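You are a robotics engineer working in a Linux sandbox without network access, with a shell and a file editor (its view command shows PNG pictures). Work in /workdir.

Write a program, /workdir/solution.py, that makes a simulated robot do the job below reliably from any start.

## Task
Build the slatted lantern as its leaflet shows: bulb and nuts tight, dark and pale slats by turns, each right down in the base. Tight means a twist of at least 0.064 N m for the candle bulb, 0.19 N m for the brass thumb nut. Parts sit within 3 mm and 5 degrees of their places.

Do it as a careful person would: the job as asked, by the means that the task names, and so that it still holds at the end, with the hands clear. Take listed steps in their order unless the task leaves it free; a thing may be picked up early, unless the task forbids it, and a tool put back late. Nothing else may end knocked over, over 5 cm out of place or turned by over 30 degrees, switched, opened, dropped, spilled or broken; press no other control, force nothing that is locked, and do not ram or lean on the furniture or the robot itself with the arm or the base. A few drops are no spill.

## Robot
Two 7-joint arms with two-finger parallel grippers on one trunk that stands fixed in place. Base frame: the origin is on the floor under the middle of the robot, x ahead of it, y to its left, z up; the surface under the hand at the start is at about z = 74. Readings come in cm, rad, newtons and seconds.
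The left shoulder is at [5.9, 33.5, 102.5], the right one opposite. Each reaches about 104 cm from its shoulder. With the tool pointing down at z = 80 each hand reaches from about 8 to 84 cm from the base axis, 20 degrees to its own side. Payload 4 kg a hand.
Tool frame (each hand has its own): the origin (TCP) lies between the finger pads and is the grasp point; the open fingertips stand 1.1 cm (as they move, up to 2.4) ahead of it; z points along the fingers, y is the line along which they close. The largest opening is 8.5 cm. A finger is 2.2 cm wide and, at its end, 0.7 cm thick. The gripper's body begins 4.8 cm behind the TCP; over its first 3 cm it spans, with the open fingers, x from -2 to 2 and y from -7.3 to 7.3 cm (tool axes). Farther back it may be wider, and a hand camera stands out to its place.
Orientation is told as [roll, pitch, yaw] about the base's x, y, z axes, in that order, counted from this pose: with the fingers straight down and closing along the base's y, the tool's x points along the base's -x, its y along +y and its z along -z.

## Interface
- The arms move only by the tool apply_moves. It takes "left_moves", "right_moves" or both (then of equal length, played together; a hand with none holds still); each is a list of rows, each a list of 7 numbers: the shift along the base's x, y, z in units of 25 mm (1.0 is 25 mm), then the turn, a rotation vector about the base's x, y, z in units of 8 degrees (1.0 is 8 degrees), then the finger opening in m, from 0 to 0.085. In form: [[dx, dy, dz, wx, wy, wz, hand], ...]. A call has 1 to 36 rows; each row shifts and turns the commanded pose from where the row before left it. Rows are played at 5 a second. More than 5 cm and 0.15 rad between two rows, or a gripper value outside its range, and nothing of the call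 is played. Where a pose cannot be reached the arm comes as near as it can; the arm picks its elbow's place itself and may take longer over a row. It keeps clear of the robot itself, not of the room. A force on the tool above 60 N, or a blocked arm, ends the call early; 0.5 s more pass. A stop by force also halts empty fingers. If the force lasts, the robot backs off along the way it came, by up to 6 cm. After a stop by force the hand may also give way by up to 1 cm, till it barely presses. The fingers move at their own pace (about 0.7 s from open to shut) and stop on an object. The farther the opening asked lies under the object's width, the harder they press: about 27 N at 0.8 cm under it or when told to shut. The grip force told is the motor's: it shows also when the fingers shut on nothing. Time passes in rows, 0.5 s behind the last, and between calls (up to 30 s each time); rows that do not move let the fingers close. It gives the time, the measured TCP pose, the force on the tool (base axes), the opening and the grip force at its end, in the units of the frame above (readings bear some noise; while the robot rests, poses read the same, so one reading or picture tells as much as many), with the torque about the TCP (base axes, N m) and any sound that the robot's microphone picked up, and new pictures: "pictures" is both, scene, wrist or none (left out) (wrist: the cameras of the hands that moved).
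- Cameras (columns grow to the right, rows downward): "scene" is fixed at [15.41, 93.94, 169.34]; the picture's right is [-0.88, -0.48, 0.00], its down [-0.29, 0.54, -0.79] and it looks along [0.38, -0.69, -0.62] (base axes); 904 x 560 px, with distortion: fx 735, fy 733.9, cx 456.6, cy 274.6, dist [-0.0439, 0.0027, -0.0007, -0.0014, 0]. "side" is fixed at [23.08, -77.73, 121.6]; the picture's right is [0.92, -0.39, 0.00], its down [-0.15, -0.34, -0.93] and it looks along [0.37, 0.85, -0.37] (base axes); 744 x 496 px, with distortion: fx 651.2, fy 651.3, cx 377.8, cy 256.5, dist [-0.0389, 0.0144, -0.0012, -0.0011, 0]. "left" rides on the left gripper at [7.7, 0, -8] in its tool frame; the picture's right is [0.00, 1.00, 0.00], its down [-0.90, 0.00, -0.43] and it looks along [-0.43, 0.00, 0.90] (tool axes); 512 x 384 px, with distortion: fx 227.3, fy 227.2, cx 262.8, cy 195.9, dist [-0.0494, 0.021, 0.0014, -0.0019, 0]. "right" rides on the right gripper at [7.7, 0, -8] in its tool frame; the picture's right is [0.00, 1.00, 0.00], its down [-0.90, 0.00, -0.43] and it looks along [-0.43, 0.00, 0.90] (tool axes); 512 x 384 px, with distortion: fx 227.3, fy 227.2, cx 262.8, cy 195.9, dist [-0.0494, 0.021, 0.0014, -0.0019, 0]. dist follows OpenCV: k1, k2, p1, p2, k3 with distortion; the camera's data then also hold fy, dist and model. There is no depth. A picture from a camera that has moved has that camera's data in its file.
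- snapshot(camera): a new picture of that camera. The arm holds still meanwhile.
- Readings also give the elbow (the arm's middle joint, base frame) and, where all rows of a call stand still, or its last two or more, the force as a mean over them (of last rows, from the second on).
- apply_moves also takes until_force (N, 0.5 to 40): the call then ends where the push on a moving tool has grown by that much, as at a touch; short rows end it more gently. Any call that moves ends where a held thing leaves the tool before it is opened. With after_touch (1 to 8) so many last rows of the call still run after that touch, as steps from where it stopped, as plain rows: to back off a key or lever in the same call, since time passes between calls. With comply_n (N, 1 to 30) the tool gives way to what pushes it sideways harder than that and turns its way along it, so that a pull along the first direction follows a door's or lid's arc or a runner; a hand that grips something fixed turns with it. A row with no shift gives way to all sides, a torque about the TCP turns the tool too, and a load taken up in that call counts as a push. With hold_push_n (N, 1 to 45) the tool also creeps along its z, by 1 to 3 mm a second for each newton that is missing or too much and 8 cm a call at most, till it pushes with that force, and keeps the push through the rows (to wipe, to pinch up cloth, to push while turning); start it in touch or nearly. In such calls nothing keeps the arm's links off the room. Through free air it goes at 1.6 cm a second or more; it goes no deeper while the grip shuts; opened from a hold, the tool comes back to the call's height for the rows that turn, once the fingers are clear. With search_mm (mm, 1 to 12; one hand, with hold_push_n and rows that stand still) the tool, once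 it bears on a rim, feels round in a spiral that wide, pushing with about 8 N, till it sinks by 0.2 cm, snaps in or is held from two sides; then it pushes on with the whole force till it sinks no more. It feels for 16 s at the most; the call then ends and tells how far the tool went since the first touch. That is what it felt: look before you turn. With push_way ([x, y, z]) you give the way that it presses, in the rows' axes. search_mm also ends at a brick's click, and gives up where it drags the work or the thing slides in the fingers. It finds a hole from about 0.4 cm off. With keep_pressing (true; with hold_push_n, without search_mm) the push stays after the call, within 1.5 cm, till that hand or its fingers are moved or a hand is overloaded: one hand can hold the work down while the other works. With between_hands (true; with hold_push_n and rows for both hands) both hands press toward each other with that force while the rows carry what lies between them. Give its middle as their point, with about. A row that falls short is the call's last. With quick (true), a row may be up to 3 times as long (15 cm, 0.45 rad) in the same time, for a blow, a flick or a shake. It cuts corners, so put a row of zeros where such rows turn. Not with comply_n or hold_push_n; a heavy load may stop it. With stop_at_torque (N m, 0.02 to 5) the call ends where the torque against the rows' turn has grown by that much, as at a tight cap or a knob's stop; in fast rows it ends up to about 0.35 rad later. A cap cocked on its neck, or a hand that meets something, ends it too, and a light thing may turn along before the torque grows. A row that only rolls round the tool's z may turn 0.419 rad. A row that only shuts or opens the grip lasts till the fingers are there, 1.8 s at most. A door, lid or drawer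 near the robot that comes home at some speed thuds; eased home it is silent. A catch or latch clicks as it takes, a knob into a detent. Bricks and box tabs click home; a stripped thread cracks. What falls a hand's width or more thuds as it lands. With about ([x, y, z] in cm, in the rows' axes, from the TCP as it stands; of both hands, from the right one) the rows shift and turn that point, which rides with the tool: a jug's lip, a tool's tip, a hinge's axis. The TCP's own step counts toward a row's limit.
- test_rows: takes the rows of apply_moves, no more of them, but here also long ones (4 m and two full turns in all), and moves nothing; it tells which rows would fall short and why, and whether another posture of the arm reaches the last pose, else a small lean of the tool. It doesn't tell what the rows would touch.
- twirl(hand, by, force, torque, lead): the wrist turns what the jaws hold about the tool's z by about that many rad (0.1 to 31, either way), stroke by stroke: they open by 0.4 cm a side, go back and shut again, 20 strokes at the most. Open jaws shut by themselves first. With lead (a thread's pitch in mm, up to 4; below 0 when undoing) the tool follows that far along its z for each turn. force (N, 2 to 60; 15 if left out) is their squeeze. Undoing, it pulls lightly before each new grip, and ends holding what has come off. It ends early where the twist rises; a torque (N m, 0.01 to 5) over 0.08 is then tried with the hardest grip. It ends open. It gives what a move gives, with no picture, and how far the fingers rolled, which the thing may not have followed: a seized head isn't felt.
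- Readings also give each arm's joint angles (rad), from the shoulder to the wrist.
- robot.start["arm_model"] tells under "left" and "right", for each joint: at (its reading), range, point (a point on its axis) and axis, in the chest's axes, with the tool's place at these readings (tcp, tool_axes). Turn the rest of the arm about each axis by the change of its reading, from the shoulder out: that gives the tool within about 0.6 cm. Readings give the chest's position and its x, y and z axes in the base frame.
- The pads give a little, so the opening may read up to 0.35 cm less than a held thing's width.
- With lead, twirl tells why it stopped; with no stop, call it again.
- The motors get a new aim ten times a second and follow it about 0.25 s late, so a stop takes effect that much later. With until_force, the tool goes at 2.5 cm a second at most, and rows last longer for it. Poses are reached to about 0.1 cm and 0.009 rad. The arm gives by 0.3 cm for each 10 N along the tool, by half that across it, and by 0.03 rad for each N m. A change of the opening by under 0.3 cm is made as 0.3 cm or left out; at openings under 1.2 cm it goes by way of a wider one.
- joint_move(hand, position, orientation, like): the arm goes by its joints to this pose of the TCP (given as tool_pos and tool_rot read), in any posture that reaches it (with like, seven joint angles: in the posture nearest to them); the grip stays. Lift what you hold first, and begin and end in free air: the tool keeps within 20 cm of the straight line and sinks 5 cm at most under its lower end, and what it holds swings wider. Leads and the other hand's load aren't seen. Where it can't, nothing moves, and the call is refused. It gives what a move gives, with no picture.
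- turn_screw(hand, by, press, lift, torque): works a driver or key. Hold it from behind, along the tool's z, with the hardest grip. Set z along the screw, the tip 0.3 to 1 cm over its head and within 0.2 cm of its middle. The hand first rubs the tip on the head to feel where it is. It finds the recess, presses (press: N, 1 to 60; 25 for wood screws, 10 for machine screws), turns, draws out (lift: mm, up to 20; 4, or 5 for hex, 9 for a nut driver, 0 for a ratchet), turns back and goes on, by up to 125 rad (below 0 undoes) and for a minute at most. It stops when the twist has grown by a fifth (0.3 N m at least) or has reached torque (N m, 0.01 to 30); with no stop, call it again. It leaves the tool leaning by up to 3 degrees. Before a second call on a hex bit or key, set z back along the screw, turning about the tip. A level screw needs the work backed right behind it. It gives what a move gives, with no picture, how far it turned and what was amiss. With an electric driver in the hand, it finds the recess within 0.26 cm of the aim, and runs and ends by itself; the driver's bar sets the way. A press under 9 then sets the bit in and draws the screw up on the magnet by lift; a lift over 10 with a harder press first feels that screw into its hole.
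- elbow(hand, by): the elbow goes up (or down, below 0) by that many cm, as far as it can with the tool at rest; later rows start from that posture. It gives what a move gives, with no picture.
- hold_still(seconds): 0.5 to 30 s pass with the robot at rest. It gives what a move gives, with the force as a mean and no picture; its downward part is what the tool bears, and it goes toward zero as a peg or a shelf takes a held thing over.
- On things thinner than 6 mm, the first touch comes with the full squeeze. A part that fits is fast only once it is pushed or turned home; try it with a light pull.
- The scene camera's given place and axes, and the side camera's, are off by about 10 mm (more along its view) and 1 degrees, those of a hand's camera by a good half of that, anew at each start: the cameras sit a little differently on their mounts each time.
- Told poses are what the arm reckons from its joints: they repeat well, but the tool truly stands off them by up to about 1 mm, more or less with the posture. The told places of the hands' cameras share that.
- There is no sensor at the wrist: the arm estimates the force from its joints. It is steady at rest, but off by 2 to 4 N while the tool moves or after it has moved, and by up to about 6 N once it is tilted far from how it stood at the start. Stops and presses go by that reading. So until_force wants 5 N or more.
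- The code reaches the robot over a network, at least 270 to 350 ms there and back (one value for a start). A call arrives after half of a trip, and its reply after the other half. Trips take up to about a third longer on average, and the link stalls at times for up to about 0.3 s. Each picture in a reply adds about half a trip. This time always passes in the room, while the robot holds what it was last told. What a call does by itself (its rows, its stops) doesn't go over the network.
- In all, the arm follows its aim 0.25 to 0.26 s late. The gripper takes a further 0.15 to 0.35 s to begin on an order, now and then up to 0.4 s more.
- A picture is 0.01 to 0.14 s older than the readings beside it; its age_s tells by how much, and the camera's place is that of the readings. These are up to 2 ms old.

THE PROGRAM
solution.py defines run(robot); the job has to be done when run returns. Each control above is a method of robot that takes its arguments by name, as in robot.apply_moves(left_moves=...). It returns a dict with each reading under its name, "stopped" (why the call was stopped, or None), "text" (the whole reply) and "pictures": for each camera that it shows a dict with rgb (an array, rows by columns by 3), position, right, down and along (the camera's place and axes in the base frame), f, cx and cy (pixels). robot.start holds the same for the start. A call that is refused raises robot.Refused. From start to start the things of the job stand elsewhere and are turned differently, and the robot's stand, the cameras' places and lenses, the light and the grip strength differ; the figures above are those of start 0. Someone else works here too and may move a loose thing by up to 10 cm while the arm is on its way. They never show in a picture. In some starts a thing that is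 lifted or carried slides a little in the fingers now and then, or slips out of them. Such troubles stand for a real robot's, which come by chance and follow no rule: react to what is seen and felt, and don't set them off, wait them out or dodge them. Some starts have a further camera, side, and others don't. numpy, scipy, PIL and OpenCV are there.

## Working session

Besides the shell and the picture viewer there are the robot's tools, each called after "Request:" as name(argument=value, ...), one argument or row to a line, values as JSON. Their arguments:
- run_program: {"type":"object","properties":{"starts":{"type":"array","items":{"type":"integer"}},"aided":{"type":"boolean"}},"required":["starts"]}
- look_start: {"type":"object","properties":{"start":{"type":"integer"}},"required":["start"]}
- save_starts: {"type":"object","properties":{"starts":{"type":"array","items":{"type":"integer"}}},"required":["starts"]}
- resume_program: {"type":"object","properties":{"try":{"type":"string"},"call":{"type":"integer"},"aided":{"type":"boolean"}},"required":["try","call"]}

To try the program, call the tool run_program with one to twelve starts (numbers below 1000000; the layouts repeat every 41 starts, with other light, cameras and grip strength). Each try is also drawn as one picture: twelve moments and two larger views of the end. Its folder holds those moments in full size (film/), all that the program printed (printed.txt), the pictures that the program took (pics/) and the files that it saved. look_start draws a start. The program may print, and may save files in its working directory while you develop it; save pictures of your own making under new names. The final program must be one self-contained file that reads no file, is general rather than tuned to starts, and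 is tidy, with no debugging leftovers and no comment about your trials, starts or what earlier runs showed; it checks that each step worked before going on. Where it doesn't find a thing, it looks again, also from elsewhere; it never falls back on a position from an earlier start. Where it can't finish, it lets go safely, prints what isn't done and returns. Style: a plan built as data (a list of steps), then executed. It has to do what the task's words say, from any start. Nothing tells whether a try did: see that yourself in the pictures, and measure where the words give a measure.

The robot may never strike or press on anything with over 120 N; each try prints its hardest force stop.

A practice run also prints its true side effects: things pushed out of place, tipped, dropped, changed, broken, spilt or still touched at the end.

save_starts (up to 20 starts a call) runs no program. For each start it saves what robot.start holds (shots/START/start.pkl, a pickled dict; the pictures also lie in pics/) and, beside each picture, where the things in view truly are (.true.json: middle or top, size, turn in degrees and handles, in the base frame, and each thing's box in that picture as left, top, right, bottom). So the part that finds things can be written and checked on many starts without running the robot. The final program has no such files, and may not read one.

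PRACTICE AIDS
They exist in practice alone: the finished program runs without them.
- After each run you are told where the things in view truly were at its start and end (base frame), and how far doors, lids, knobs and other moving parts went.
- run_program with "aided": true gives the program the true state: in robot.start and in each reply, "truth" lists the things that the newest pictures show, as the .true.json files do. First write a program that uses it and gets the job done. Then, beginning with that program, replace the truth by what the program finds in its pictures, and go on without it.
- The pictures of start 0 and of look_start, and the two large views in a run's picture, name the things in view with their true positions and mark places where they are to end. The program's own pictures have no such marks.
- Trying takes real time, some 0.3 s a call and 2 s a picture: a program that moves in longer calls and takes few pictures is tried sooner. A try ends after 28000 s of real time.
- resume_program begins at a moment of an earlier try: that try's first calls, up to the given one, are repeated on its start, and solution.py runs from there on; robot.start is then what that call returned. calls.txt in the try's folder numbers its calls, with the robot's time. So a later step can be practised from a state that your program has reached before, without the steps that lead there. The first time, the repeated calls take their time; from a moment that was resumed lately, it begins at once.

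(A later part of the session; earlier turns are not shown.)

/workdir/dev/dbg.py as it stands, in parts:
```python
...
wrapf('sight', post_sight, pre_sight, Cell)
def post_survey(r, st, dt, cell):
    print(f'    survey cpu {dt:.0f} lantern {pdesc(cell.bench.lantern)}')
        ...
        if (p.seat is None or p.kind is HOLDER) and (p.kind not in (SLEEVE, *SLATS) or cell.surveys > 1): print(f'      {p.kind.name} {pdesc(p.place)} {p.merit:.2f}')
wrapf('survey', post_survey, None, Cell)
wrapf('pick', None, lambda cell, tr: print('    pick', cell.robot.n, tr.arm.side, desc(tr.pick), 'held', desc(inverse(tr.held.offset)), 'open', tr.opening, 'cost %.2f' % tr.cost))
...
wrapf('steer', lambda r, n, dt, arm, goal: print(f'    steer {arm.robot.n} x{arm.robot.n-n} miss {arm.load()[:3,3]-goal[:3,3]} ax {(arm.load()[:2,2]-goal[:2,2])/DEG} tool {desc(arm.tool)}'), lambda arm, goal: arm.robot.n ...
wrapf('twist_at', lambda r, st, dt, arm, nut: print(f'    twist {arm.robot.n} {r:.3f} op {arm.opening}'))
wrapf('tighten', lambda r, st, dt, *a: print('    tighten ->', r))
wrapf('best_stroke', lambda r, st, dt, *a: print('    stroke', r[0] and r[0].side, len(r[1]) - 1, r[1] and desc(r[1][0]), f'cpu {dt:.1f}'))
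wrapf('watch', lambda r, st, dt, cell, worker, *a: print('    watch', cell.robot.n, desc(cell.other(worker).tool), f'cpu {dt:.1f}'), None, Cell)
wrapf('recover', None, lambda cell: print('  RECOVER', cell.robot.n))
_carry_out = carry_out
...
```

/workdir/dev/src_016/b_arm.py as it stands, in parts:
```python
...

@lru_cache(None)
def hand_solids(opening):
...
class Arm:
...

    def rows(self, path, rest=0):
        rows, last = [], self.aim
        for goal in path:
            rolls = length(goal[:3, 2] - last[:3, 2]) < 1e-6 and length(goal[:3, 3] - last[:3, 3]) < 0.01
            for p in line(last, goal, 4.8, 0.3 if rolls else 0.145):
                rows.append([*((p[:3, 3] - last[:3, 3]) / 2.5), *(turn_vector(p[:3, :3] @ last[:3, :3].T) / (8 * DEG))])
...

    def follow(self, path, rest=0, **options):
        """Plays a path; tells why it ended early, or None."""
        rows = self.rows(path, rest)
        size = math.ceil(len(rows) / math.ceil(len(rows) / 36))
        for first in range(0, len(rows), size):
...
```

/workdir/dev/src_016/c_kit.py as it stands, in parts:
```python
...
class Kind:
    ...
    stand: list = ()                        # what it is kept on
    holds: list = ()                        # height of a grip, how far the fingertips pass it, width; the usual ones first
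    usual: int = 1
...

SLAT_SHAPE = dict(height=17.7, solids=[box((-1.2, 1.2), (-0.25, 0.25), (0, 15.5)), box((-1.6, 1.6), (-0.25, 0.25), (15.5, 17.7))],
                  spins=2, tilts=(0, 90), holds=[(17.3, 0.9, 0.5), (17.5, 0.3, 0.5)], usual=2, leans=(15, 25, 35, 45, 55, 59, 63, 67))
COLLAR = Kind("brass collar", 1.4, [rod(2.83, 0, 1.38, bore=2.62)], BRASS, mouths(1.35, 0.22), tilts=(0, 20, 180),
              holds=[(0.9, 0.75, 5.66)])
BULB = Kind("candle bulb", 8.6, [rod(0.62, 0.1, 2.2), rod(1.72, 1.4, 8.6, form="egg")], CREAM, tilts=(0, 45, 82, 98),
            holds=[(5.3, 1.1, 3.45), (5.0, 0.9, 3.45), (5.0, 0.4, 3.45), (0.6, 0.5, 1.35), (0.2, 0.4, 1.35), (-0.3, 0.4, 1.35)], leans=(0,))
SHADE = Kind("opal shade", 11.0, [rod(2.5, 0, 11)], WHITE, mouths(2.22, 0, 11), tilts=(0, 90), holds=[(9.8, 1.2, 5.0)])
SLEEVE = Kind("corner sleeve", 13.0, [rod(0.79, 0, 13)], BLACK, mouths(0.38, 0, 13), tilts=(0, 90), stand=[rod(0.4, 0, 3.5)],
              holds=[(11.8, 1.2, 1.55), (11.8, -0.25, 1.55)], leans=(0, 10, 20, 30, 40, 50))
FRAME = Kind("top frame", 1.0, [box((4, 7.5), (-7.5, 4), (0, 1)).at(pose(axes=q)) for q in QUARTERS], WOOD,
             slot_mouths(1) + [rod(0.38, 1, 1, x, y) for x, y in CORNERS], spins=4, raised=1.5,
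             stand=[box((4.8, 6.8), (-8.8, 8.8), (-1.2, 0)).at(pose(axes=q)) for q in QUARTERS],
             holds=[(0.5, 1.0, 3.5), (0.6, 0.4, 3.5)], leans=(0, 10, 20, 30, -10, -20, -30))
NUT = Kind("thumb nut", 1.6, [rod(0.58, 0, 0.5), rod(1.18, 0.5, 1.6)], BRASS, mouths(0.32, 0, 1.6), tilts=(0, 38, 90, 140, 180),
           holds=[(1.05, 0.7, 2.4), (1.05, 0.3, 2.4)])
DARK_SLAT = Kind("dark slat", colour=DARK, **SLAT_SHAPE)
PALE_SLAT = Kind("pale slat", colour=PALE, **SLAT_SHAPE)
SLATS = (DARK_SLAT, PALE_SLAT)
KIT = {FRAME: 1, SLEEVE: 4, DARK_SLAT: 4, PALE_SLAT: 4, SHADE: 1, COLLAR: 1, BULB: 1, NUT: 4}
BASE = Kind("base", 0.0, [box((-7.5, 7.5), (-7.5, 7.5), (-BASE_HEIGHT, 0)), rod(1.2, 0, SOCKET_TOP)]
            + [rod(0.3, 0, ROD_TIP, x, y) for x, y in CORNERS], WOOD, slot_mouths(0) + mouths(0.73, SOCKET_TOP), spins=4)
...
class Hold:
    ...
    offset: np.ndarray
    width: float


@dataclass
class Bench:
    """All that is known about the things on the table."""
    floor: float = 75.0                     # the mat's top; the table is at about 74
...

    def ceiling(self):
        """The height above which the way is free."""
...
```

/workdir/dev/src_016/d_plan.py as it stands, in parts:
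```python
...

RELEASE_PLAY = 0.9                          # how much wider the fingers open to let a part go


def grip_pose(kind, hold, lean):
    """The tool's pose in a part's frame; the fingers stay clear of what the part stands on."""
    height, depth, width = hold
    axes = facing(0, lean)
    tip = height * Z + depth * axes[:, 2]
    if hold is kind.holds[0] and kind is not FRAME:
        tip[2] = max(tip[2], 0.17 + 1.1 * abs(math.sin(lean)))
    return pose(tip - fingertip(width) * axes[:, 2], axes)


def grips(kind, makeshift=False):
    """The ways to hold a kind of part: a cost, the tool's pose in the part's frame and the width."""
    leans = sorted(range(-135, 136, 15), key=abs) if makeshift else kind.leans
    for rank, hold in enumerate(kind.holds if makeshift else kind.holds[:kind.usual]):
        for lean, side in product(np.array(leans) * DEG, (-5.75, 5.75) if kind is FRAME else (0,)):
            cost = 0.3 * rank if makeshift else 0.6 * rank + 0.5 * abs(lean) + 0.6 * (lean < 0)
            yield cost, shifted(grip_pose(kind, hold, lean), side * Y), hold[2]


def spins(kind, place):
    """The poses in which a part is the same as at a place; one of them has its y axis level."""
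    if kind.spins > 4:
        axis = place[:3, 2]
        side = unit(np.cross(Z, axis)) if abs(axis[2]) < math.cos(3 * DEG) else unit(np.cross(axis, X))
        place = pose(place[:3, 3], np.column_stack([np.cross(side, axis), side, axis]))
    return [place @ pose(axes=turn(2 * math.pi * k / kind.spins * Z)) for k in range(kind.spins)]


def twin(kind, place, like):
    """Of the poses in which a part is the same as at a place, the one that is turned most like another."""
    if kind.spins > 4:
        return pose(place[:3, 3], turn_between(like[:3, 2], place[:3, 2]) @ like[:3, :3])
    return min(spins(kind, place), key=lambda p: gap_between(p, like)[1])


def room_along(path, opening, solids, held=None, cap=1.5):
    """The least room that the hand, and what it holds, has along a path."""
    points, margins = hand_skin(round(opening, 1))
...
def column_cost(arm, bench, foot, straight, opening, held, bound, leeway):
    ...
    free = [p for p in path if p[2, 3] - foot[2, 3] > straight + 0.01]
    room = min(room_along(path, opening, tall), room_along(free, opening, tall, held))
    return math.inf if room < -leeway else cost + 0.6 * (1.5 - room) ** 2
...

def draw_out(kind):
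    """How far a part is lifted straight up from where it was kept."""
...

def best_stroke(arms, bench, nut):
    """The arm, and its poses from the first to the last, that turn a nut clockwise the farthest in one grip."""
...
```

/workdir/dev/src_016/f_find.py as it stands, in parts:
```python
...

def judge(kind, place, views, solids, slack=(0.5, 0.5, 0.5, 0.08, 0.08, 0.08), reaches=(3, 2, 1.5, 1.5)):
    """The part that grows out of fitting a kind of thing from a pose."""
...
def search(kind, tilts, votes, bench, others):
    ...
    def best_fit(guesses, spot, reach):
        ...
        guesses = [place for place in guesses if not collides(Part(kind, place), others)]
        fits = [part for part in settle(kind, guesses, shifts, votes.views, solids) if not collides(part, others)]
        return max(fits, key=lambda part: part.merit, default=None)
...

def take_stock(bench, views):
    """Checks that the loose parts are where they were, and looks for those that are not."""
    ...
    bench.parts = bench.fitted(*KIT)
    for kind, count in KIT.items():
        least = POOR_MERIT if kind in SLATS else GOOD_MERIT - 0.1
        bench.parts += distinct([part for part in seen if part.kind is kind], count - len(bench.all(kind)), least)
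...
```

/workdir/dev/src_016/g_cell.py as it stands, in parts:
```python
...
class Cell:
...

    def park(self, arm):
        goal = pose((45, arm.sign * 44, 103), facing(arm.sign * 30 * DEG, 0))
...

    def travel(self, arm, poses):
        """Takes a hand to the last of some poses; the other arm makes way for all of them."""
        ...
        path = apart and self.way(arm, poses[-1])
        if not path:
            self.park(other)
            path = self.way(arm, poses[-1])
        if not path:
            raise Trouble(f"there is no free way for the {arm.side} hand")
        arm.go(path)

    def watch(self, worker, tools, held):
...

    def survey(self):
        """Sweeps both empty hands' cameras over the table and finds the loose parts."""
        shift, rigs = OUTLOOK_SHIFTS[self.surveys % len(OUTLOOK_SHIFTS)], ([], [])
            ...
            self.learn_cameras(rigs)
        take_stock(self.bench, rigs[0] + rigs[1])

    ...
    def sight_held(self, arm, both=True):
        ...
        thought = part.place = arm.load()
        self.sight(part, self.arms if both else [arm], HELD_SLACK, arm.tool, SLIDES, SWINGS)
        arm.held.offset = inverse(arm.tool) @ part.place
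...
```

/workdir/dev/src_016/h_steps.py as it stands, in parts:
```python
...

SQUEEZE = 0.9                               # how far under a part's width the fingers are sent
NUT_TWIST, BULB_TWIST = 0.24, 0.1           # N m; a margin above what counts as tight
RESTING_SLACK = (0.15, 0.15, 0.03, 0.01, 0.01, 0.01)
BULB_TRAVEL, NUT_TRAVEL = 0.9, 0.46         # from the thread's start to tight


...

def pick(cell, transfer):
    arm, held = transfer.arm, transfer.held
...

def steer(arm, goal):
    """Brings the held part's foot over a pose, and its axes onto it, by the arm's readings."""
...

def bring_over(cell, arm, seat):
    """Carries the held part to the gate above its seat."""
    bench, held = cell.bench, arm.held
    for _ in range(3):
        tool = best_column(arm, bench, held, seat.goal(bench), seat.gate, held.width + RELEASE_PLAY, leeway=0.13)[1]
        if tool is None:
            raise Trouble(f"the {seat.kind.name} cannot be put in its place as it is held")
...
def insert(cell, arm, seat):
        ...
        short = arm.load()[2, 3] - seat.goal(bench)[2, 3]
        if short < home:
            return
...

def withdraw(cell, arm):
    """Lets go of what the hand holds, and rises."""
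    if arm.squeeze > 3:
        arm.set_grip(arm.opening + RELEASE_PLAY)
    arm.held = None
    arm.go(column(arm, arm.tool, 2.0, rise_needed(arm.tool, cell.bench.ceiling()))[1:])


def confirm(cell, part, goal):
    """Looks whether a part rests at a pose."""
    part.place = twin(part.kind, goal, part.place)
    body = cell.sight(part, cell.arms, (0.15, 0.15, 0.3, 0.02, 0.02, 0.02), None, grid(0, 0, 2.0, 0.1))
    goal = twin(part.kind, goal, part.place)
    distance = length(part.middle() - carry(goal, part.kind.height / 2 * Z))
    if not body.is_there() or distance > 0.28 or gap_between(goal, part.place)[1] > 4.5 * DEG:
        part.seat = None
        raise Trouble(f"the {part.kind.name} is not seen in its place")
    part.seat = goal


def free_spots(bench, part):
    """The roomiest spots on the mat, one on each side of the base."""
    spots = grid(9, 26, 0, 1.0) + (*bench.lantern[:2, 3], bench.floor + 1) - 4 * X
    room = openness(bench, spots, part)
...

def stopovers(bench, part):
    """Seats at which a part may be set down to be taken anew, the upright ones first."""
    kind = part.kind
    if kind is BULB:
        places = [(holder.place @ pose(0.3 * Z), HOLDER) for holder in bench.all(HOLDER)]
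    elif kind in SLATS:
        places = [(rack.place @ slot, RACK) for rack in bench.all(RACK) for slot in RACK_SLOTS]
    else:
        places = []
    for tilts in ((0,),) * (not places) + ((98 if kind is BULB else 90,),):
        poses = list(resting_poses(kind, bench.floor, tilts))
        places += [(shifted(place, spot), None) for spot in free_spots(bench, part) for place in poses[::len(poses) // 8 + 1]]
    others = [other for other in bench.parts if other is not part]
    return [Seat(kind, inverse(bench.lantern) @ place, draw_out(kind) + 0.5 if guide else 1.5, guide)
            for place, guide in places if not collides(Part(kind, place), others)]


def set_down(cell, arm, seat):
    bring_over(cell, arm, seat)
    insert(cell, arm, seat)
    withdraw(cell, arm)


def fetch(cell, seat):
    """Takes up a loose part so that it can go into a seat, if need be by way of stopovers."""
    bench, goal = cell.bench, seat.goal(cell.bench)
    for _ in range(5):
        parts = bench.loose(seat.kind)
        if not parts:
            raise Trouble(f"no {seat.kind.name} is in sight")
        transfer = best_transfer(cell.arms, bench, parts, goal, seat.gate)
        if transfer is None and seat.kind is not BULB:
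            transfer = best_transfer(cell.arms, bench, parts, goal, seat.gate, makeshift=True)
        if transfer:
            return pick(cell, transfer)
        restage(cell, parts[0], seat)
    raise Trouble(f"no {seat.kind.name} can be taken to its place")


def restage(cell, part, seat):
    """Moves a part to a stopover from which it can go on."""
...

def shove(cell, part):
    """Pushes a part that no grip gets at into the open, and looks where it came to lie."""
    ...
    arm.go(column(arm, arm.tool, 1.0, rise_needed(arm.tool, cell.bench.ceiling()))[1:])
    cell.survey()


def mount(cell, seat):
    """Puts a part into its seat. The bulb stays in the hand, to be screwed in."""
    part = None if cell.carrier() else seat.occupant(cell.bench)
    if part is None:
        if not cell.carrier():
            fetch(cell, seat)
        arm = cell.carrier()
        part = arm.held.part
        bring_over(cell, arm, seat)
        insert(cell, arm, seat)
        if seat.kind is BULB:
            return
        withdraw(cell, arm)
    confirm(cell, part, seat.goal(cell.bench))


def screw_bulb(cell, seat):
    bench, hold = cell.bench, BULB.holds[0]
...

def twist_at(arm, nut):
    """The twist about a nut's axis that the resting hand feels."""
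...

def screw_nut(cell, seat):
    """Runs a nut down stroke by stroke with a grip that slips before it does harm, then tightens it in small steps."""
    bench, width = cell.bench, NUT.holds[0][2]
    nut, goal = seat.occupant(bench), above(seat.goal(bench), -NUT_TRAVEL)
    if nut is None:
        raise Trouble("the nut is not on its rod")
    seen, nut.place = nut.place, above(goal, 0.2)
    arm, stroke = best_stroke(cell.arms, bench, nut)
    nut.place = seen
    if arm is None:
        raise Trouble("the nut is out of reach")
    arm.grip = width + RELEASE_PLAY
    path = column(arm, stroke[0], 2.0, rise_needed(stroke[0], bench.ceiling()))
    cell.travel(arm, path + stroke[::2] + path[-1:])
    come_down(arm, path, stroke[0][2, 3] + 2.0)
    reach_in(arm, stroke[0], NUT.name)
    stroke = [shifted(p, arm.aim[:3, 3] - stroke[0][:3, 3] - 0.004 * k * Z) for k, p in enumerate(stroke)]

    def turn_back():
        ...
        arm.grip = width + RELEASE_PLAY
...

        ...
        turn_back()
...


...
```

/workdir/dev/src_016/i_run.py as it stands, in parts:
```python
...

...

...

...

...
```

```bash
cd /workdir/dev; cat > ed1.py <<'EOF'
from sub import *
f='src/c_kit.py'
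cut(f,"    holds: list = ()  ","    @lru_cache",'''    holds: list = ()                        # height of a grip, how far the fingertips pass it, and width
    leans: tuple = (0, 5, 10, 15, 20, 30, 45, -10, -20, -30, -45)
    side_holds: list = ()                   # for a part that does not stand as it should; the best first
    reversible: bool = False                # whether its ends are alike

''')
cut(f,"SLAT_SHAPE =","DARK_SLAT =",'''SLAT_SHAPE = dict(height=17.7, solids=[box((-1.2, 1.2), (-0.25, 0.25), (0, 15.5)), box((-1.6, 1.6), (-0.25, 0.25), (15.5, 17.7))],
                  spins=2, tilts=(0, 90), holds=[(17.3, 0.9, 0.5), (17.5, 0.3, 0.5)], leans=(15, 25, 35, 45, 55, 59, 63, 67),
                  side_holds=[(h, 0.9, w) for h in (9.5, 11.5, 7.5, 5.5, 13.5, 3.5, 1.5) for w in (0.5, 2.4)] + [(16.6, 0.9, 3.2), (16.6, 0.9, 0.5)])
COLLAR = Kind("brass collar", 1.4, [rod(2.83, 0, 1.38, bore=2.62)], BRASS, mouths(1.35, 0.22), tilts=(0, 20, 180),
              holds=[(0.9, 0.75, 5.66)], side_holds=[(0.7, 1.0, 5.66), (0.7, 0.2, 5.66)])
BULB = Kind("candle bulb", 8.6, [rod(0.62, 0.1, 2.2), rod(1.72, 1.4, 8.6, form="egg")], CREAM, tilts=(0, 45, 82, 98),
            holds=[(5.3, 1.1, 3.45)], leans=(0,),
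            side_holds=[(5.0, 1.1, 3.45), (0.6, 0.5, 1.35), (5.0, 0.5, 3.45), (4.2, 0.5, 3.45), (5.8, 0.5, 3.45), (0.2, 0.4, 1.35),
                        (6.8, 0.5, 3.35), (3.2, 0.5, 3.35), (-0.3, 0.4, 1.35)])
SHADE = Kind("opal shade", 11.0, [rod(2.5, 0, 11)], WHITE, mouths(2.22, 0, 11), tilts=(0, 90), reversible=True,
             holds=[(9.8, 1.2, 5.0)], side_holds=[(h, 1.1, 5.0) for h in (4.5, 3, 1.3)])
SLEEVE = Kind("corner sleeve", 13.0, [rod(0.79, 0, 13)], BLACK, mouths(0.38, 0, 13), tilts=(0, 90), reversible=True, stand=[rod(0.4, 0, 3.5)],
              holds=[(11.8, 1.2, 1.55)], leans=(0, 10, 20, 30, 40, 50), side_holds=[(h, 1.0, 1.55) for h in (6.5, 5, 3.5, 2, 0.7)])
FRAME = Kind("top frame", 1.0, [box((4, 7.5), (-7.5, 4), (0, 1)).at(pose(axes=q)) for q in QUARTERS], WOOD,
             slot_mouths(1) + [rod(0.38, 1, 1, x, y) for x, y in CORNERS], spins=4, raised=1.5,
             stand=[box((4.8, 6.8), (-8.8, 8.8), (-1.2, 0)).at(pose(axes=q)) for q in QUARTERS],
             holds=[(0.5, 1.0, 3.5), (0.6, 0.4, 3.5)], leans=(0, 10, 20, 30, -10, -20, -30), side_holds=[(0.5, 1.0, 3.5)])
NUT = Kind("thumb nut", 1.6, [rod(0.58, 0, 0.5), rod(1.18, 0.5, 1.6)], BRASS, mouths(0.32, 0, 1.6), tilts=(0, 38, 90, 140, 180),
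           holds=[(1.05, 0.7, 2.4)], side_holds=[(1.05, 0.7, 2.4), (1.05, 0.2, 2.4)])
''')
sub(f,'''    width: float


@dataclass
class Bench''','''    width: float
    interim: bool = False                   # whether the other hand is to take it over


@dataclass
class Bench''')
sub(f,'''    def ceiling(self):''','''    def surrounds(self, part):
        """Whether a part is on or in the lantern."""
        return np.abs(carry(inverse(self.lantern), part.middle())[:2]).max() < 7.5

    def ceiling(self):''')

f='src/d_plan.py'
cut(f,"RELEASE_PLAY =","def room_along",'''RELEASE_PLAY = 0.9                          # how much wider the fingers open to let a part go
MEETING, APPROACH = (50.0, 0.0, 106.0), 7.0  # where the hands pass a part on, and their straight way to it
ALL_WAYS = (X, Y, Z, -X, -Y, -Z)


def grip_pose(kind, hold, lean, flush=(-Z,)):
    """The tool's pose in a part's frame; toward some ways the fingertips stay clear of what the part rests on."""
    height, depth, width = hold
    axes = facing(math.pi / 2 * (kind in SLATS and width > 1), lean)
    tip = height * Z + depth * axes[:, 2]
    for way in flush:
        if way @ axes[:, 2] > 0.55:
            tip -= way * max(tip @ way + 1.1 * abs(way @ axes[:, 0]) + 0.15 - (kind.skin() @ way).max(), 0)
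    return pose(tip - fingertip(width) * axes[:, 2], axes)


@lru_cache(None)
def grips(kind, leans=None):
    """The ways to hold a kind of part: a cost, the tool's pose in the part's frame and the width.

    These are the usual grips, or else the side holds at some leans in degrees."""
    if leans is None:
        ways = [(0.6 * rank + 0.5 * abs(lean * DEG) + 0.6 * (lean < 0), hold, lean, () if kind.stand else (-Z,))
                for (rank, hold), lean in product(enumerate(kind.holds), kind.leans)]
    else:
        ways = [(0.1 * rank + 0.3 * bool(flush), hold, lean, flush)
                for (rank, hold), lean, flush in product(enumerate(kind.side_holds), leans, ((), ALL_WAYS))]
    found = {}
    for (cost, hold, lean, flush), side in product(ways, (-5.75, 5.75) if kind is FRAME else (0,)):
        grip = shifted(grip_pose(kind, hold, lean * DEG, flush), side * Y)
        if leans is None or room_along([grip], hold[2], kind.solids, cap=0.1) > -0.2:
            found.setdefault(grip.round(3).tobytes(), (cost, grip, hold[2]))
    return list(found.values())


def makeshift_grips(kind):
    return grips(kind, tuple(range(-165, 181, 15)))


def end_for_end(kind, place):
    return place @ pose(kind.height * Z, DOWN)


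def spins(kind, place):
    """The poses in which a part is the same as at a place; one of them has its y axis level."""
    if kind.spins > 4:
        axis = place[:3, 2]
        side = unit(np.cross(Z, axis)) if abs(axis[2]) < math.cos(3 * DEG) else unit(np.cross(axis, X))
        place = pose(place[:3, 3], np.column_stack([np.cross(side, axis), side, axis]))
    return [end @ pose(axes=turn(2 * math.pi * k / kind.spins * Z))
            for end in [place, end_for_end(kind, place)][:1 + kind.reversible] for k in range(kind.spins)]


def twin(kind, place, like):
    """Of the poses in which a part is the same as at a place, the one that is turned most like another."""
    if kind.reversible and place[:3, 2] @ like[:3, 2] < 0:
        place = end_for_end(kind, place)
    if kind.spins > 4:
        return pose(place[:3, 3], turn_between(like[:3, 2], place[:3, 2]) @ like[:3, :3])
    return min(spins(kind, place), key=lambda p: gap_between(p, like)[1])


''')
sub(f,"room = min(room_along(path, opening, tall), room_along(free, opening, tall, held))","room = min(room_along(path, opening, tall), room_along(free, opening, tall, held) + 0.5 * held.interim)")
cut(f,"def draw_out","def best_stroke",'''def draw_out(bench, part):
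    """How far a part is lifted straight up from where it rests."""
    if tilt(part.place) > 15 * DEG:
        return 0.8
    if bench.surrounds(part):
        return max(bench.lantern[2, 3] + ROD_TIP + 0.3 - part.place[2, 3], 0.8)
    return 3.6 if part.kind in (SLEEVE, *SLATS) else 2.2 if part.kind in (BULB, FRAME) else 0.8


def openings(width):
    """How wide the fingers may open to go round a part, and what that costs."""
    return (min(width + 1.8, WIDEST), 0.0), (width + 0.7, 0.5)


def best_transfer(arms, bench, parts, place, straight, choice):
    """The cheapest way to take one of the parts to a place with one of some grips, or None."""
    best, kind = None, parts[0].kind
    for arm, (cost, grip, width) in product(arms, choice):
        bound = best.cost if best else math.inf
        holds = [Hold(part, inverse(grip), width) for part in parts]
        if not any((p @ grip)[2, 2] < -0.3 for part in parts for p in spins(kind, part.place)):
            continue
        more, put = best_column(arm, bench, holds[0], place, straight, width + RELEASE_PLAY, bound - cost)
        for held, (opening, extra) in product(holds, openings(width)) if put is not None else ():
            spent = cost + more + extra
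            last, pick = best_column(arm, bench, held, held.part.place, draw_out(bench, held.part), opening, bound - spent)
            if pick is not None:
                bound = spent + last
                best = Transfer(arm, held, pick, opening, bound)
    return best


def placing_grips(arm, bench, part, place, straight):
    """The usual grips with which an arm can put a part at a place, with what that costs."""
    found = [(cost, grip, width, *best_column(arm, bench, Hold(part, inverse(grip), width), place, straight, width + RELEASE_PLAY))
             for cost, grip, width in grips(part.kind)]
    return [(cost + more, grip, width) for cost, grip, width, more, tool in found if tool is not None]


def best_pick(handicaps, bench, part):
    """The cheapest way for one of some arms to get hold of a part anyhow, or None."""
    best, options = None, []
    for place, (cost, grip, width) in product(spins(part.kind, part.place), makeshift_grips(part.kind)):
        tool = place @ grip
        if tool[2, 2] < -0.45:
            cost += 0.8 * math.acos(min(-tool[2, 2], 1)) + 1.5 * abs(tool[2, 1])
            options += [(cost + handicap + extra, arm, tool, Hold(part, inverse(grip), width, True), opening)
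                        for (arm, handicap), (opening, extra) in product(handicaps.items(), openings(width))]
    for least, arm, tool, held, opening in sorted(options, key=lambda option: option[0]):
        bound = best.cost if best else math.inf
        if least >= bound:
            break
        cost = least + column_cost(arm, bench, tool, draw_out(bench, part), opening, held, bound - least, 0.0)
        if cost < bound:
            best = Transfer(arm, held, tool, opening, cost)
    return best


def best_handover(giver, taker, bench, choice):
    """The poses of both hands at which the taker gets one of some grips on the giver's part, and its hold; or None."""
    held, part, fits = giver.held, giver.held.part, []
    hand = [solid for solid, _ in hand_solids(round(held.width + RELEASE_PLAY, 1))]
    for (cost, grip, width), place in product(choice, spins(part.kind, held.offset)):
        tool = place @ grip
        apart = [tool] + [p for d in (2, 4, APPROACH) for p in (tool @ pose(-d * Z), shifted(tool, d * Z))]
        room = room_along(apart, width + RELEASE_PLAY, hand)
        if room > 0.15:
            fits.append((cost + (1.5 - room) ** 2, tool, Hold(part, inverse(grip), width)))
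    middle = carry(held.offset, part.kind.height / 2 * Z)
    poses = [pose(MEETING, facing(-giver.sign * yaw * DEG, lean * DEG) @ turn(roll * DEG * Z)) @ pose(-middle)
             for yaw, lean, roll in product(range(30, 121, 30), (30, 50, 70, 90), range(0, 360, 30))]
    poses = [(strain, p) for strain, p in ((giver.strain(p), p) for p in poses) if strain < 0.8]
    options = []
    for (cost, tool, hold), (strain, given) in product(sorted(fits, key=lambda fit: fit[0])[:16], poses):
        taken = given @ tool
        strain = max(strain, taker.strain(taken)) if taken[2, 2] < 0.05 else math.inf
        if strain < 0.8:
            options.append((cost + 2 * strain + (1 + taken[2, 2]) ** 2 + (1 + given[2, 2]) ** 2, given, taken, hold))
    for _, given, taken, hold in sorted(options, key=lambda option: option[0]):
        ends = [(giver, given), (taker, taken), (giver, given @ pose(-APPROACH * Z)), (taker, taken @ pose(-APPROACH * Z))]
        forearms = clearance(giver.forearm(given).skin(3), 0, taker.solids(taken), 4), clearance(taker.forearm(taken).skin(3), 0, giver.solids(given), 4)
        if min(forearms) > 3 and all(arm.strain(tool) < 0.9 and room_along([tool], WIDEST, bench.solids(part)) > 1 for arm, tool in ends):
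            return given, taken, hold
    return None


''')
sub('src/b_arm.py','''    def rows(self, path, rest=0):
        rows, last = [], self.aim
        for goal in path:
            rolls = length(goal[:3, 2] - last[:3, 2]) < 1e-6 and length(goal[:3, 3] - last[:3, 3]) < 0.01
            for p in line(last, goal, 4.8, 0.3 if rolls else 0.145):''','''    def rows(self, path, rest=0, quick=False):
        rows, last = [], self.aim
        for goal in path:
            for p in line(last, goal, 4.8, 0.3 if quick else 0.145):''')
sub('src/b_arm.py','rows = self.rows(path, rest)\n','rows = self.rows(path, rest, "quick" in options)\n')

f='src/g_cell.py'
cut(f,"    def park(self","    def travel",'''    def move(self, arm, goal):
        path = self.way(arm, goal)
        if path is None:
            raise Trouble(f"there is no free way for the {arm.side} hand")
        arm.go(path)

    def park(self, arm):
        goal = pose((45, arm.sign * 44, 103), facing(arm.sign * 30 * DEG, 0))
        if length(goal[:3, 3] - arm.tool[:3, 3]) > 1:
            self.move(arm, goal)

''')
sub(f,'''        if not path:
            self.park(other)
            path = self.way(arm, poses[-1])
        if not path:
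            raise Trouble(f"there is no free way for the {arm.side} hand")
        arm.go(path)
''','''        if path:
            arm.go(path)
        else:
            self.park(other)
            self.move(arm, poses[-1])
''')
sub(f,'''    def survey(self):
        """Sweeps both empty hands' cameras over the table and finds the loose parts."""''','''    def survey(self, hints=()):
        """Sweeps both empty hands' cameras over the table and finds the loose parts; hints are parts that may be there."""''')
sub(f,"take_stock(self.bench, rigs[0] + rigs[1])","take_stock(self.bench, rigs[0] + rigs[1], hints)")
sub(f,"self.sight(part, self.arms if both else [arm], HELD_SLACK, arm.tool, SLIDES, SWINGS)","self.sight(part, self.arms if both else [arm], HELD_SLACK, arm.tool, SLIDES, SWINGS * (2.5 if arm.held.interim and not both else 1))")

f='src/f_find.py'
cut(f,"def take_stock","    for kind, count in KIT.items():\n        least",'''def take_stock(bench, views, hints=()):
    """Checks that the loose parts are where they were, and looks for those that are not."""
    seen = [judge(part.kind, part.place, views, bench.things(part), SMALL_SLACK) for part in bench.loose(*KIT)]
    bench.parts = bench.fitted(*KIT)
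    seen += distinct([judge(hint.kind, hint.place, views, bench.things(), SMALL_SLACK) for hint in hints], 1, GOOD_MERIT - 0.1)
''')
sub(f,'''def judge(kind''','''def is_borne(part, bench):
    """Whether a thing neither floats nor is sunk into the mat or the table."""
    if not bench.surroundings:
        return True
    skin = carry(part.place, part.kind.skin())
    return clearance(skin, 0, [bench.mat, bench.surroundings[0]]) > -0.3 and clearance(skin, 0, bench.solids(part)) < 0.35


def judge(kind''')
sub(f,"votes.views, solids) if not collides(part, others)]","votes.views, solids) if is_borne(part, bench) and not collides(part, others)]")

f='src/h_steps.py'
cut(f,"SQUEEZE =","RESTING_SLACK",'''SQUEEZE = 0.9                               # how far under a part's width the fingers are sent
NUT_TWIST, BULB_TWIST = 0.23, 0.1           # N m; a margin above what counts as tight
NUT_PITCH, NUT_SQUEEZE = 0.08, 26.0         # with this squeeze the pads slip on a nut before its thread is harmed
HOME = {NUT: 0.18, SLEEVE: 0.7, DARK_SLAT: 0.7, PALE_SLAT: 0.7}     # from this high a part settles by itself
''')
cut(f,"def pick(","def steer",'''def take_hold(arm, held):
    """Shuts the fingers on a part."""
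    part = held.part
    arm.set_grip(held.width - SQUEEZE)
    if not arm.grips_something(held.width):
        raise Trouble(f"the {arm.side} hand did not get hold of the {part.kind.name}")
    offset = inverse(arm.tool) @ twin(part.kind, part.place, arm.tool @ held.offset)
    arm.held = replace(held, offset=pose((offset[0, 3], held.offset[1, 3], offset[2, 3]), held.offset[:3, :3]))


def let_go(arm):
    if arm.squeeze > 3:
        arm.set_grip(arm.opening + RELEASE_PLAY)
    arm.held = None


def pick(cell, transfer):
    arm, held = transfer.arm, transfer.held
    close_in(cell, arm, held, transfer.pick, transfer.opening)
    take_hold(arm, held)
    arm.go(column(arm, arm.tool, draw_out(cell.bench, held.part), rise_needed(arm.tool, cell.bench.ceiling(), arm.held))[1:])


def hand_over(cell, choice, interim):
    """Passes the held part to the other hand, which takes it with one of some grips; tells whether there was a way."""
    giver = cell.carrier()
    taker, part = cell.other(giver), giver.held.part
    for _ in range(3):
        meeting = best_handover(giver, taker, cell.bench, choice)
        if meeting is None:
            return False
        given, taken, held = meeting
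        cell.travel(giver, [given])
        if cell.sight_held(giver, both=False) < 0.7:
            break
    taker.grip, leaving = held.width + RELEASE_PLAY, taker
    cell.move(taker, taken @ pose(-APPROACH * Z))
    try:
        for distance in 4.0, 2.5:
            cell.sight_held(giver)
            taken = twin(part.kind, part.place, taken @ held.offset) @ inverse(held.offset)
            taker.go([taken @ pose(-distance * Z)])
        reach_in(taker, taken, part.kind.name)
        take_hold(taker, replace(held, interim=interim))
        leaving = giver
    finally:
        let_go(leaving)
        leaving.go([leaving.tool @ pose(-APPROACH * Z)])
    cell.park(giver)
    return True


def regrip(cell, seat):
    """Gets the held part a step nearer to a grip with which it can go into its seat."""
    part, taker = cell.carrier().held.part, cell.other(cell.carrier())
    final = placing_grips(taker, cell.bench, part, seat.goal(cell.bench), seat.gate)
    if part.kind is NUT or not (hand_over(cell, final, False) or hand_over(cell, grips(part.kind, (90, -90, 180)), True)):
        put_away(cell)
        raise Trouble(f"the {part.kind.name} could not be put in its place as it was held")


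''')
cut(f,"def bring_over","    for _ in range(3):\n        cell.sight_held(arm)\n        goal",'''def bring_over(cell, seat):
    """Carries the held part to the gate above its seat, and tells in which hand."""
    bench = cell.bench
    for _ in range(7):
        arm = cell.carrier()
        held = arm.held
        tool = None if held.interim else best_column(arm, bench, held, seat.goal(bench), seat.gate, held.width + RELEASE_PLAY, leeway=0.13)[1]
        if tool is None:
            regrip(cell, seat)
            continue
        path = column(arm, tool, seat.gate, rise_needed(tool, bench.ceiling(), held))
        cell.travel(arm, path)
        if cell.sight_held(arm, both=False) < 0.6:
            low = [p for p in path if p[2, 3] - tool[2, 3] < seat.gate + 0.01]
            cell.watch(arm, low, held)
            come_down(arm, path, low[-1][2, 3])
            return arm
    raise Trouble(f"the {seat.kind.name} does not sit still in the hand")


def insert(cell, arm, seat):
    """Lines the held part up by sight and lowers it till it is home; where it catches, it is eased and tried again."""
    bench = cell.bench
''')
sub(f,"if short < home:","if short < HOME.get(seat.kind, 0.35):")
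cut(f,"def withdraw","def free_spots",'''def withdraw(cell, arm):
    """Lets go of what the hand holds, and rises."""
    let_go(arm)
    arm.go(column(arm, arm.tool, 2.0, rise_needed(arm.tool, cell.bench.ceiling()))[1:])


def settled(part, goal):
    """Tells whether a part rests at a pose, and if so takes it as fitted there."""
    goal = twin(part.kind, goal, part.place)
    near = length(part.middle() - carry(goal, part.kind.height / 2 * Z)) < 0.28 and gap_between(goal, part.place)[1] < 4.5 * DEG
    part.seat = goal if near else None
    return near


def confirm(cell, part, goal):
    """Looks whether a part rests at a pose."""
    part.place, part.seat = twin(part.kind, goal, part.place), None
    body = cell.sight(part, cell.arms, (0.15, 0.15, 0.3, 0.02, 0.02, 0.02), None, grid(0, 0, 2.0, 0.1))
    if not (body.is_there() and settled(part, goal)):
        raise Trouble(f"the {part.kind.name} is not seen in its place")


''')
cut(f,"def stopovers","def shove",'''def stopovers(bench, part):
    """Seats at which a part may be set down to be taken anew, the upright ones first."""
    kind = part.kind
    if kind is BULB:
        places = [(holder.place @ pose(0.3 * Z), HOLDER) for holder in bench.all(HOLDER)]
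    elif kind in SLATS:
        places = [(rack.place @ slot, RACK) for rack in bench.all(RACK) for slot in RACK_SLOTS]
    else:
        places = []
    for tilts in ((0,),) * (not places) + ((98 if kind is BULB else 90,),):
        poses = list(resting_poses(kind, bench.floor, tilts))
        places += [(shifted(place, spot), None) for spot in free_spots(bench, part) for place in poses[::len(poses) // 8 + 1]]
    others = [other for other in bench.parts if other is not part]
    return [Seat(kind, inverse(bench.lantern) @ place, 4.0 if guide else 1.5, guide)
            for place, guide in places if not collides(Part(kind, place), others)]


def set_down(cell, seat):
    arm = bring_over(cell, seat)
    insert(cell, arm, seat)
    withdraw(cell, arm)


def put_away(cell, _=None):
    """Sets down what a hand holds."""
    arm = cell.carrier()
    if arm:
        arm.held.interim, opening = False, arm.held.width + RELEASE_PLAY
        for stop in stopovers(cell.bench, arm.held.part):
            if best_column(arm, cell.bench, arm.held, stop.goal(cell.bench), stop.gate, opening)[1] is not None:
                return set_down(cell, stop)
        raise Trouble(f"there is no place to set the {arm.held.part.kind.name} down")


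def fetch(cell, seat):
    """Takes up a loose part for a seat; one that has gone astray comes first."""
    bench, goal = cell.bench, seat.goal(cell.bench)
    for _ in range(4):
        parts = bench.loose(seat.kind)
        if not parts:
            raise Trouble(f"no {seat.kind.name} is in sight")
        astray = [part for part in parts if bench.surrounds(part) or tilt(part.place) > 10 * DEG and part.kind is not NUT]
        for group in [[part] for part in astray] + [parts] * (len(parts) > len(astray)):
            transfer = best_transfer(cell.arms, bench, group, goal, seat.gate, grips(seat.kind))
            if transfer is None and seat.kind is not NUT:
                handicaps = {arm: 0 if placing_grips(cell.other(arm), bench, group[0], goal, seat.gate) else 1 for arm in cell.arms}
                transfer = best_pick(handicaps, bench, group[0])
            if transfer:
                return pick(cell, transfer)
        if not (seat.kind is NUT and restage(cell, parts[0])):
            shove(cell, parts[0])
    raise Trouble(f"no {seat.kind.name} can be taken to its place")


def restage(cell, part):
    """Sets a part upright on the mat, or else on its side; tells whether there was a way."""
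    bench = cell.bench
    for stop in stopovers(bench, part):
        transfer = best_transfer(cell.arms, bench, [part], stop.goal(bench), stop.gate, makeshift_grips(part.kind))
        if transfer:
            pick(cell, transfer)
            set_down(cell, stop)
            return True
    return False


''')
cut(f,"def mount","def screw_bulb",'''def mount(cell, seat):
    """Puts a part into its seat. The bulb stays in the hand, to be screwed in."""
    if not cell.carrier():
        part = seat.occupant(cell.bench)
        if part and settled(part, seat.goal(cell.bench)):
            return
        fetch(cell, seat)
    arm = bring_over(cell, seat)
    part = arm.held.part
    insert(cell, arm, seat)
    if seat.kind is not BULB:
        withdraw(cell, arm)
        confirm(cell, part, seat.goal(cell.bench))


''')
cut(f,"def twist_at",None,'''def screw_nut(cell, seat):
    """Runs a nut down stroke by stroke till the pads ride over its corners, and then measures its twist."""
    bench, width = cell.bench, NUT.holds[0][2]
    nut, goal = seat.occupant(bench), above(seat.goal(bench), -NUT_TRAVEL)
    if nut is None:
        mount(cell, seat)
        nut = seat.occupant(bench)
    seen, nut.place = nut.place, above(goal, 0.2)
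    arm, stroke = best_stroke(cell.arms, bench, nut)
    nut.place = seen
    if arm is None:
        raise Trouble("the nut is out of reach")
    arm.grip = width + RELEASE_PLAY
    path = column(arm, stroke[0], 2.0, rise_needed(stroke[0], bench.ceiling()))
    cell.travel(arm, path + stroke[::2] + path[-1:])
    come_down(arm, path, stroke[0][2, 3] + 2.0)
    reach_in(arm, stroke[0], NUT.name)
    stroke = [shifted(p, arm.aim[:3, 3] - stroke[0][:3, 3] - NUT_PITCH * k / 24 * Z) for k, p in enumerate(stroke)]
    span, bite = (len(stroke) - 1) / 24, SQUEEZE
    free_turns = (seen[2, 3] - goal[2, 3] - 0.15) / NUT_PITCH

    def turn_back():
        at = np.argmin([gap_between(p, arm.tool)[1] for p in stroke])
        arm.grip = width + RELEASE_PLAY
        arm.follow([arm.aim] + stroke[at::-1], quick=True)

    for turns in np.arange(span, 13, span):
        arm.grip, widths = width - bite, []
        for leg in [stroke] if turns < free_turns else [stroke[:-2], stroke[-2:-1], stroke[-1:]]:
            why = arm.follow(leg, quick=True)
            widths.append(arm.opening)
            if why:
                break
        if not arm.grips_something(width):
            raise Trouble("the nut is not between the fingers")
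        bite = np.clip(bite * math.sqrt(NUT_SQUEEZE / max(arm.squeeze, 1)), 0.5, 1.3)
        turn_back()
        if why or np.ptp(widths) > 0.06:
            if is_tight(arm, nut, stroke, width - bite):
                withdraw(cell, arm)
                return confirm(cell, nut, goal)
            turn_back()
    raise Trouble("the nut does not get tight")


def is_tight(arm, nut, stroke, grip):
    """Turns a nut on in small steps and lets go after each; the drop in the felt twist is what the nut bore."""
    def twist():
        return (arm.torque + np.cross((arm.tool[:3, 3] - nut.middle()) / 100, arm.force))[2]

    for tool in [p for a, b in zip(stroke[:3], stroke[1:]) for p in line(a, b, 1, 8 * DEG)]:
        arm.grip = grip
        arm.follow([arm.aim, tool])
        borne = twist()
        arm.set_grip(NUT.holds[0][2] + RELEASE_PLAY)
        if borne - twist() > NUT_TWIST:
            return True
    return False
''')
f='src/i_run.py'
sub(f,"ATTEMPTS = 4","ATTEMPTS = 8")
sub(f,"def recover(cell):","def recover(cell, seat):")
sub(f,'''    else:
        cell.survey()
''','''    else:
        cell.survey([Part(seat.kind, seat.goal(cell.bench))] if seat else ())
''')
sub(f,"recover(cell)\n","recover(cell, step.seat)\n")
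cut(f,"def put_away","def run","")
EOF
python ed1.py && cat > ed2.py <<'EOF'
from sub import *
f='stub.py'
sub(f,"types.SimpleNamespace(merit=lambda:0.8,seen=1)","types.SimpleNamespace(merit=lambda:0.8,seen=1,is_there=lambda:True)")
sub(f,"tighten=lambda *a:True","is_tight=lambda *a:True")
sub(f,"(0.419 if rolls else 0.1501)","(0.45 if 'quick' in o else 0.1501)")
cut(f,"        if 'stop_at_torque' in o","        return s.reply()\n    def hold","""        if 'quick' in o and (left_moves or right_moves)[0][6]<0.024:
            s.strokes+=sum(length(np.array(r[3:6]))*8*DEG for r in (left_moves or right_moves))
            s.op['left' if left_moves else 'right']=2.4
            if s.strokes>36: s.strokes=0; return s.reply('torque')
""")
sub(f,"def survey(self):","def survey(self,hints=()):")
sub(f,"s.op[a.side]=g+SQUEEZE;","s.op[a.side]=g+SQUEEZE if g>0 else 0.5;")
sub(f,"if s.cell.bench and rb(a,[T],b,s.T[b.side])<0.5: print","if s.cell.bench and not MEET[0] and rb(a,[T],b,s.T[b.side])<0.5: print")
sub(f,"_bs=best_stroke","""MEET=[0]
_ho=hand_over
def hand_over(cell,choice,interim):
    MEET[0]=1; t=time.time(); r=_ho(cell,choice,interim); MEET[0]=0; print('    handover',r,len(choice),'cpu %.1f'%(time.time()-t)); return r
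_bh=best_handover
def best_handover(g,t,b,c):
    r=_bh(g,t,b,c)
    if r: print('    meet',g.side,desc(r[0]),'| take',desc(r[1]),'| grip',desc(inverse(r[2].offset)),r[2].width)
    return r
_bs=best_stroke""")
f='dbg.py'
cut(f,"wrapf('twist_at'","wrapf('best_stroke'","""wrapf('is_tight', lambda r, n, dt, arm, *a: print(f'    is_tight {n}-{arm.robot.n} ->', r), lambda arm, *a: arm.robot.n)
wrapf('best_handover', lambda r, st, dt, g, t, b, c: print('    meet', g.robot.n, g.side, len(c), r and f'{desc(r[0])} | take {desc(r[1])} | grip {desc(inverse(r[2].offset))} {r[2].width}', f'cpu {dt:.1f}'))
wrapf('best_shove', lambda r, st, dt, *a: print('    shove', r[0] and (r[0].side, desc(r[1][0]), (r[1][-1] - r[1][0])[:3, 3]), f'cpu {dt:.1f}'))
""")
sub(f,"lambda cell: print('  RECOVER'","lambda cell, seat: print('  RECOVER'")
sub(f,"def post_survey(r, st, dt, cell):","def post_survey(r, st, dt, cell, *a):")
sub(f,"wrapf('survey', post_survey, None, Cell)","""def pre_stock(bench, views, hints=()):
    P = CELL[0].robot; Pk(open(f'stock_{P.n:04d}.pkl', 'wb')).dump(dict(cell=CELL[0], hints=list(hints), pic=P.pics, places=[v.place for v in views], screens=[v.screens for v in views]))
CELL = [None]
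wrapf('survey', post_survey, lambda cell, *a: CELL.__setitem__(0, cell), Cell)
wrapf('take_stock', None, pre_stock)""")
EOF
python ed2.py; export OMP_NUM_THREADS=1; (python stub.py 0 19 22 42 43 bulb > /tmp/a.txt 2>&1 &); python stub.py 48 74 76 80 81 bulb > /tmp/b.txt 2>&1; sleep 15; cat /tmp/a.txt /tmp/b.txt | awk '/collar over/{skip=1} /bulb into/{skip=0} /screw the bulb/{skip=1} /=====/{skip=0} !skip' | cut -c1-200
```

```text
===== 006_start0 [67.04  1.06 77.55]
  bulb into the socket
    pick right [ 57.4 -16.5  79.3] yaw -1 lean 16 held [-1.8  0.   0.1] yaw 0 lean 105 open 2.05 cost 2.54
    meet right [ 50.   -4.5 105.1] yaw 90 lean 50 | take [ 50.    1.8 107.3] yaw -90 lean 55 | grip [0.  0.  6.5] yaw 0 lean 0 3.45
    handover True 1 cpu 0.4
    put  [67.   1.1 85.8] yaw 15 lean 0 | watch [51.9  1.1 95.5] yaw -0 lean 35
      cpu 4.1 sim 84
===== 006_start19 [66.98  1.03 77.59]
  bulb into the socket
    pick right [59.4 -7.9 80.1] yaw -97 lean 18 held [1.  0.  5.6] yaw 0 lean 60 open 5.25 cost 1.10
    handover False 1 cpu 0.1
    meet right [ 50.   -1.6 106. ] yaw 90 lean 70 | take [ 50.    4.3 109.6] yaw 60 lean 50 | grip [-0.   0.  -1.3] yaw 143 lean 180 1.35
    handover True 26 cpu 2.3
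    meet left [ 50.    5.6 106. ] yaw -90 lean 90 | take [ 50.   -2.2 106. ] yaw -90 lean 90 | grip [0.  0.  6.5] yaw 0 lean 0 3.45
    handover True 1 cpu 0.2
    put  [67.   1.  85.8] yaw -15 lean 0 | watch [51.8  1.  95.6] yaw -0 lean 35
      cpu 4.8 sim 99
===== 006_start22 [67.01 10.96 77.57]
  bulb into the socket
    pick right [56.3 -1.6 78.4] yaw -1 lean 6 held [1.9 0.  0.6] yaw 0 lean 90 open 3.1500000000000004 cost 0.41
    meet right [ 50.   -3.8 104.4] yaw -90 lean 50 | take [ 50.    1.4 107.7] yaw -90 lean 40 | grip [0.  0.  6.5] yaw 0 lean 0 3.45
    handover True 1 cpu 0.3
    put  [67.  11.  85.8] yaw 15 lean 0 | watch [51.8 11.  95.5] yaw 0 lean 35
      cpu 0.9 sim 63
===== 013_start42 [67.09  0.84 77.65]
  bulb into the socket
    pick right [ 60.6 -18.1  79.4] yaw -160 lean 17 held [1.8 0.  0.1] yaw 0 lean 105 open 2.05 cost 2.60
    meet right [ 50.   -4.5 105.1] yaw -90 lean 50 | take [ 50.    1.8 107.3] yaw -90 lean 55 | grip [0.  0.  6.5] yaw 0 lean 0 3.45
    handover True 1 cpu 0.3
    put  [67.1  0.8 85.9] yaw 15 lean 0 | watch [51.9  0.8 95.6] yaw -0 lean 35
      cpu 3.6 sim 68
===== 013_start43 [66.96  5.93 77.6 ]
  bulb into the socket
    pick right [68.1 -8.6 79.5] yaw -139 lean 9 held [-1.9  0.   0.6] yaw 0 lean 90 open 3.1500000000000004 cost 0.73
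    meet right [ 50.   -3.8 104.4] yaw 90 lean 50 | take [ 50.    1.4 107.7] yaw -90 lean 40 | grip [0.  0.  6.5] yaw 0 lean 0 3.45
    handover True 1 cpu 0.3
    put  [67.   5.9 85.8] yaw 15 lean 0 | watch [51.8  5.9 95.6] yaw 0 lean 35
      cpu 1.2 sim 73
===== 013_start48 [67.03  0.91 77.51]
  bulb into the socket
    pick right [56.5 -9.6 78.5] yaw 3 lean 7 held [1.8 0.  6.8] yaw 0 lean 90 open 5.15 cost 0.74
    handover False 1 cpu 0.1
    meet right [ 47.4   0.5 107.5] yaw -30 lean 30 | take [ 53.7  -1.  107.7] yaw 150 lean 30 | grip [-1.9  0.   0.6] yaw 0 lean 90 1.35
    handover True 26 cpu 2.8
    meet left [ 50.    3.8 104.4] yaw -90 lean 50 | take [ 50.   -1.4 107.7] yaw 90 lean 40 | grip [0.  0.  6.5] yaw 0 lean 0 3.45
    handover True 1 cpu 0.3
    put  [67.   0.9 85.7] yaw -15 lean 0 | watch [51.8  0.9 95.5] yaw -0 lean 35
      cpu 4.8 sim 92
===== 013_start74 [67.12 -9.11 77.52]
  bulb into the socket
    pick right [ 65.6 -26.3  79.5] yaw 4 lean 17 held [ 1.9  0.  -0.8] yaw 0 lean 105 open 2.05 cost 3.69
    handover False 0 cpu 0.0
    meet right [ 54.4  -1.6 108.8] yaw -0 lean 30 | take [ 49.2   0.7 106.9] yaw -11 lean 32 | grip [1.2 0.  5. ] yaw 0 lean 90 3.45
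    handover True 26 cpu 2.7
    meet left [ 50.    0.5 107.3] yaw 90 lean 50 | take [ 50.   -1.4 107.7] yaw -180 lean 40 | grip [0.  0.  6.5] yaw 0 lean 0 3.45
    handover True 1 cpu 0.3
    put  [67.1 -9.1 85.7] yaw -15 lean 0 | watch [51.9 -9.1 95.5] yaw -0 lean 35
      cpu 6.2 sim 85
===== 013_start76 [67.01 11.01 77.62]
  bulb into the socket
    shove None
  TROUBLE the candle bulb cannot be taken as it lies
===== 013_start80 [66.93 -8.89 77.6 ]
  bulb into the socket
    shove None
  TROUBLE the candle bulb cannot be taken as it lies
===== 013_start81 [66.96  0.89 77.8 ]
  bulb into the socket
    shove None
  TROUBLE the candle bulb cannot be taken as it lies
```

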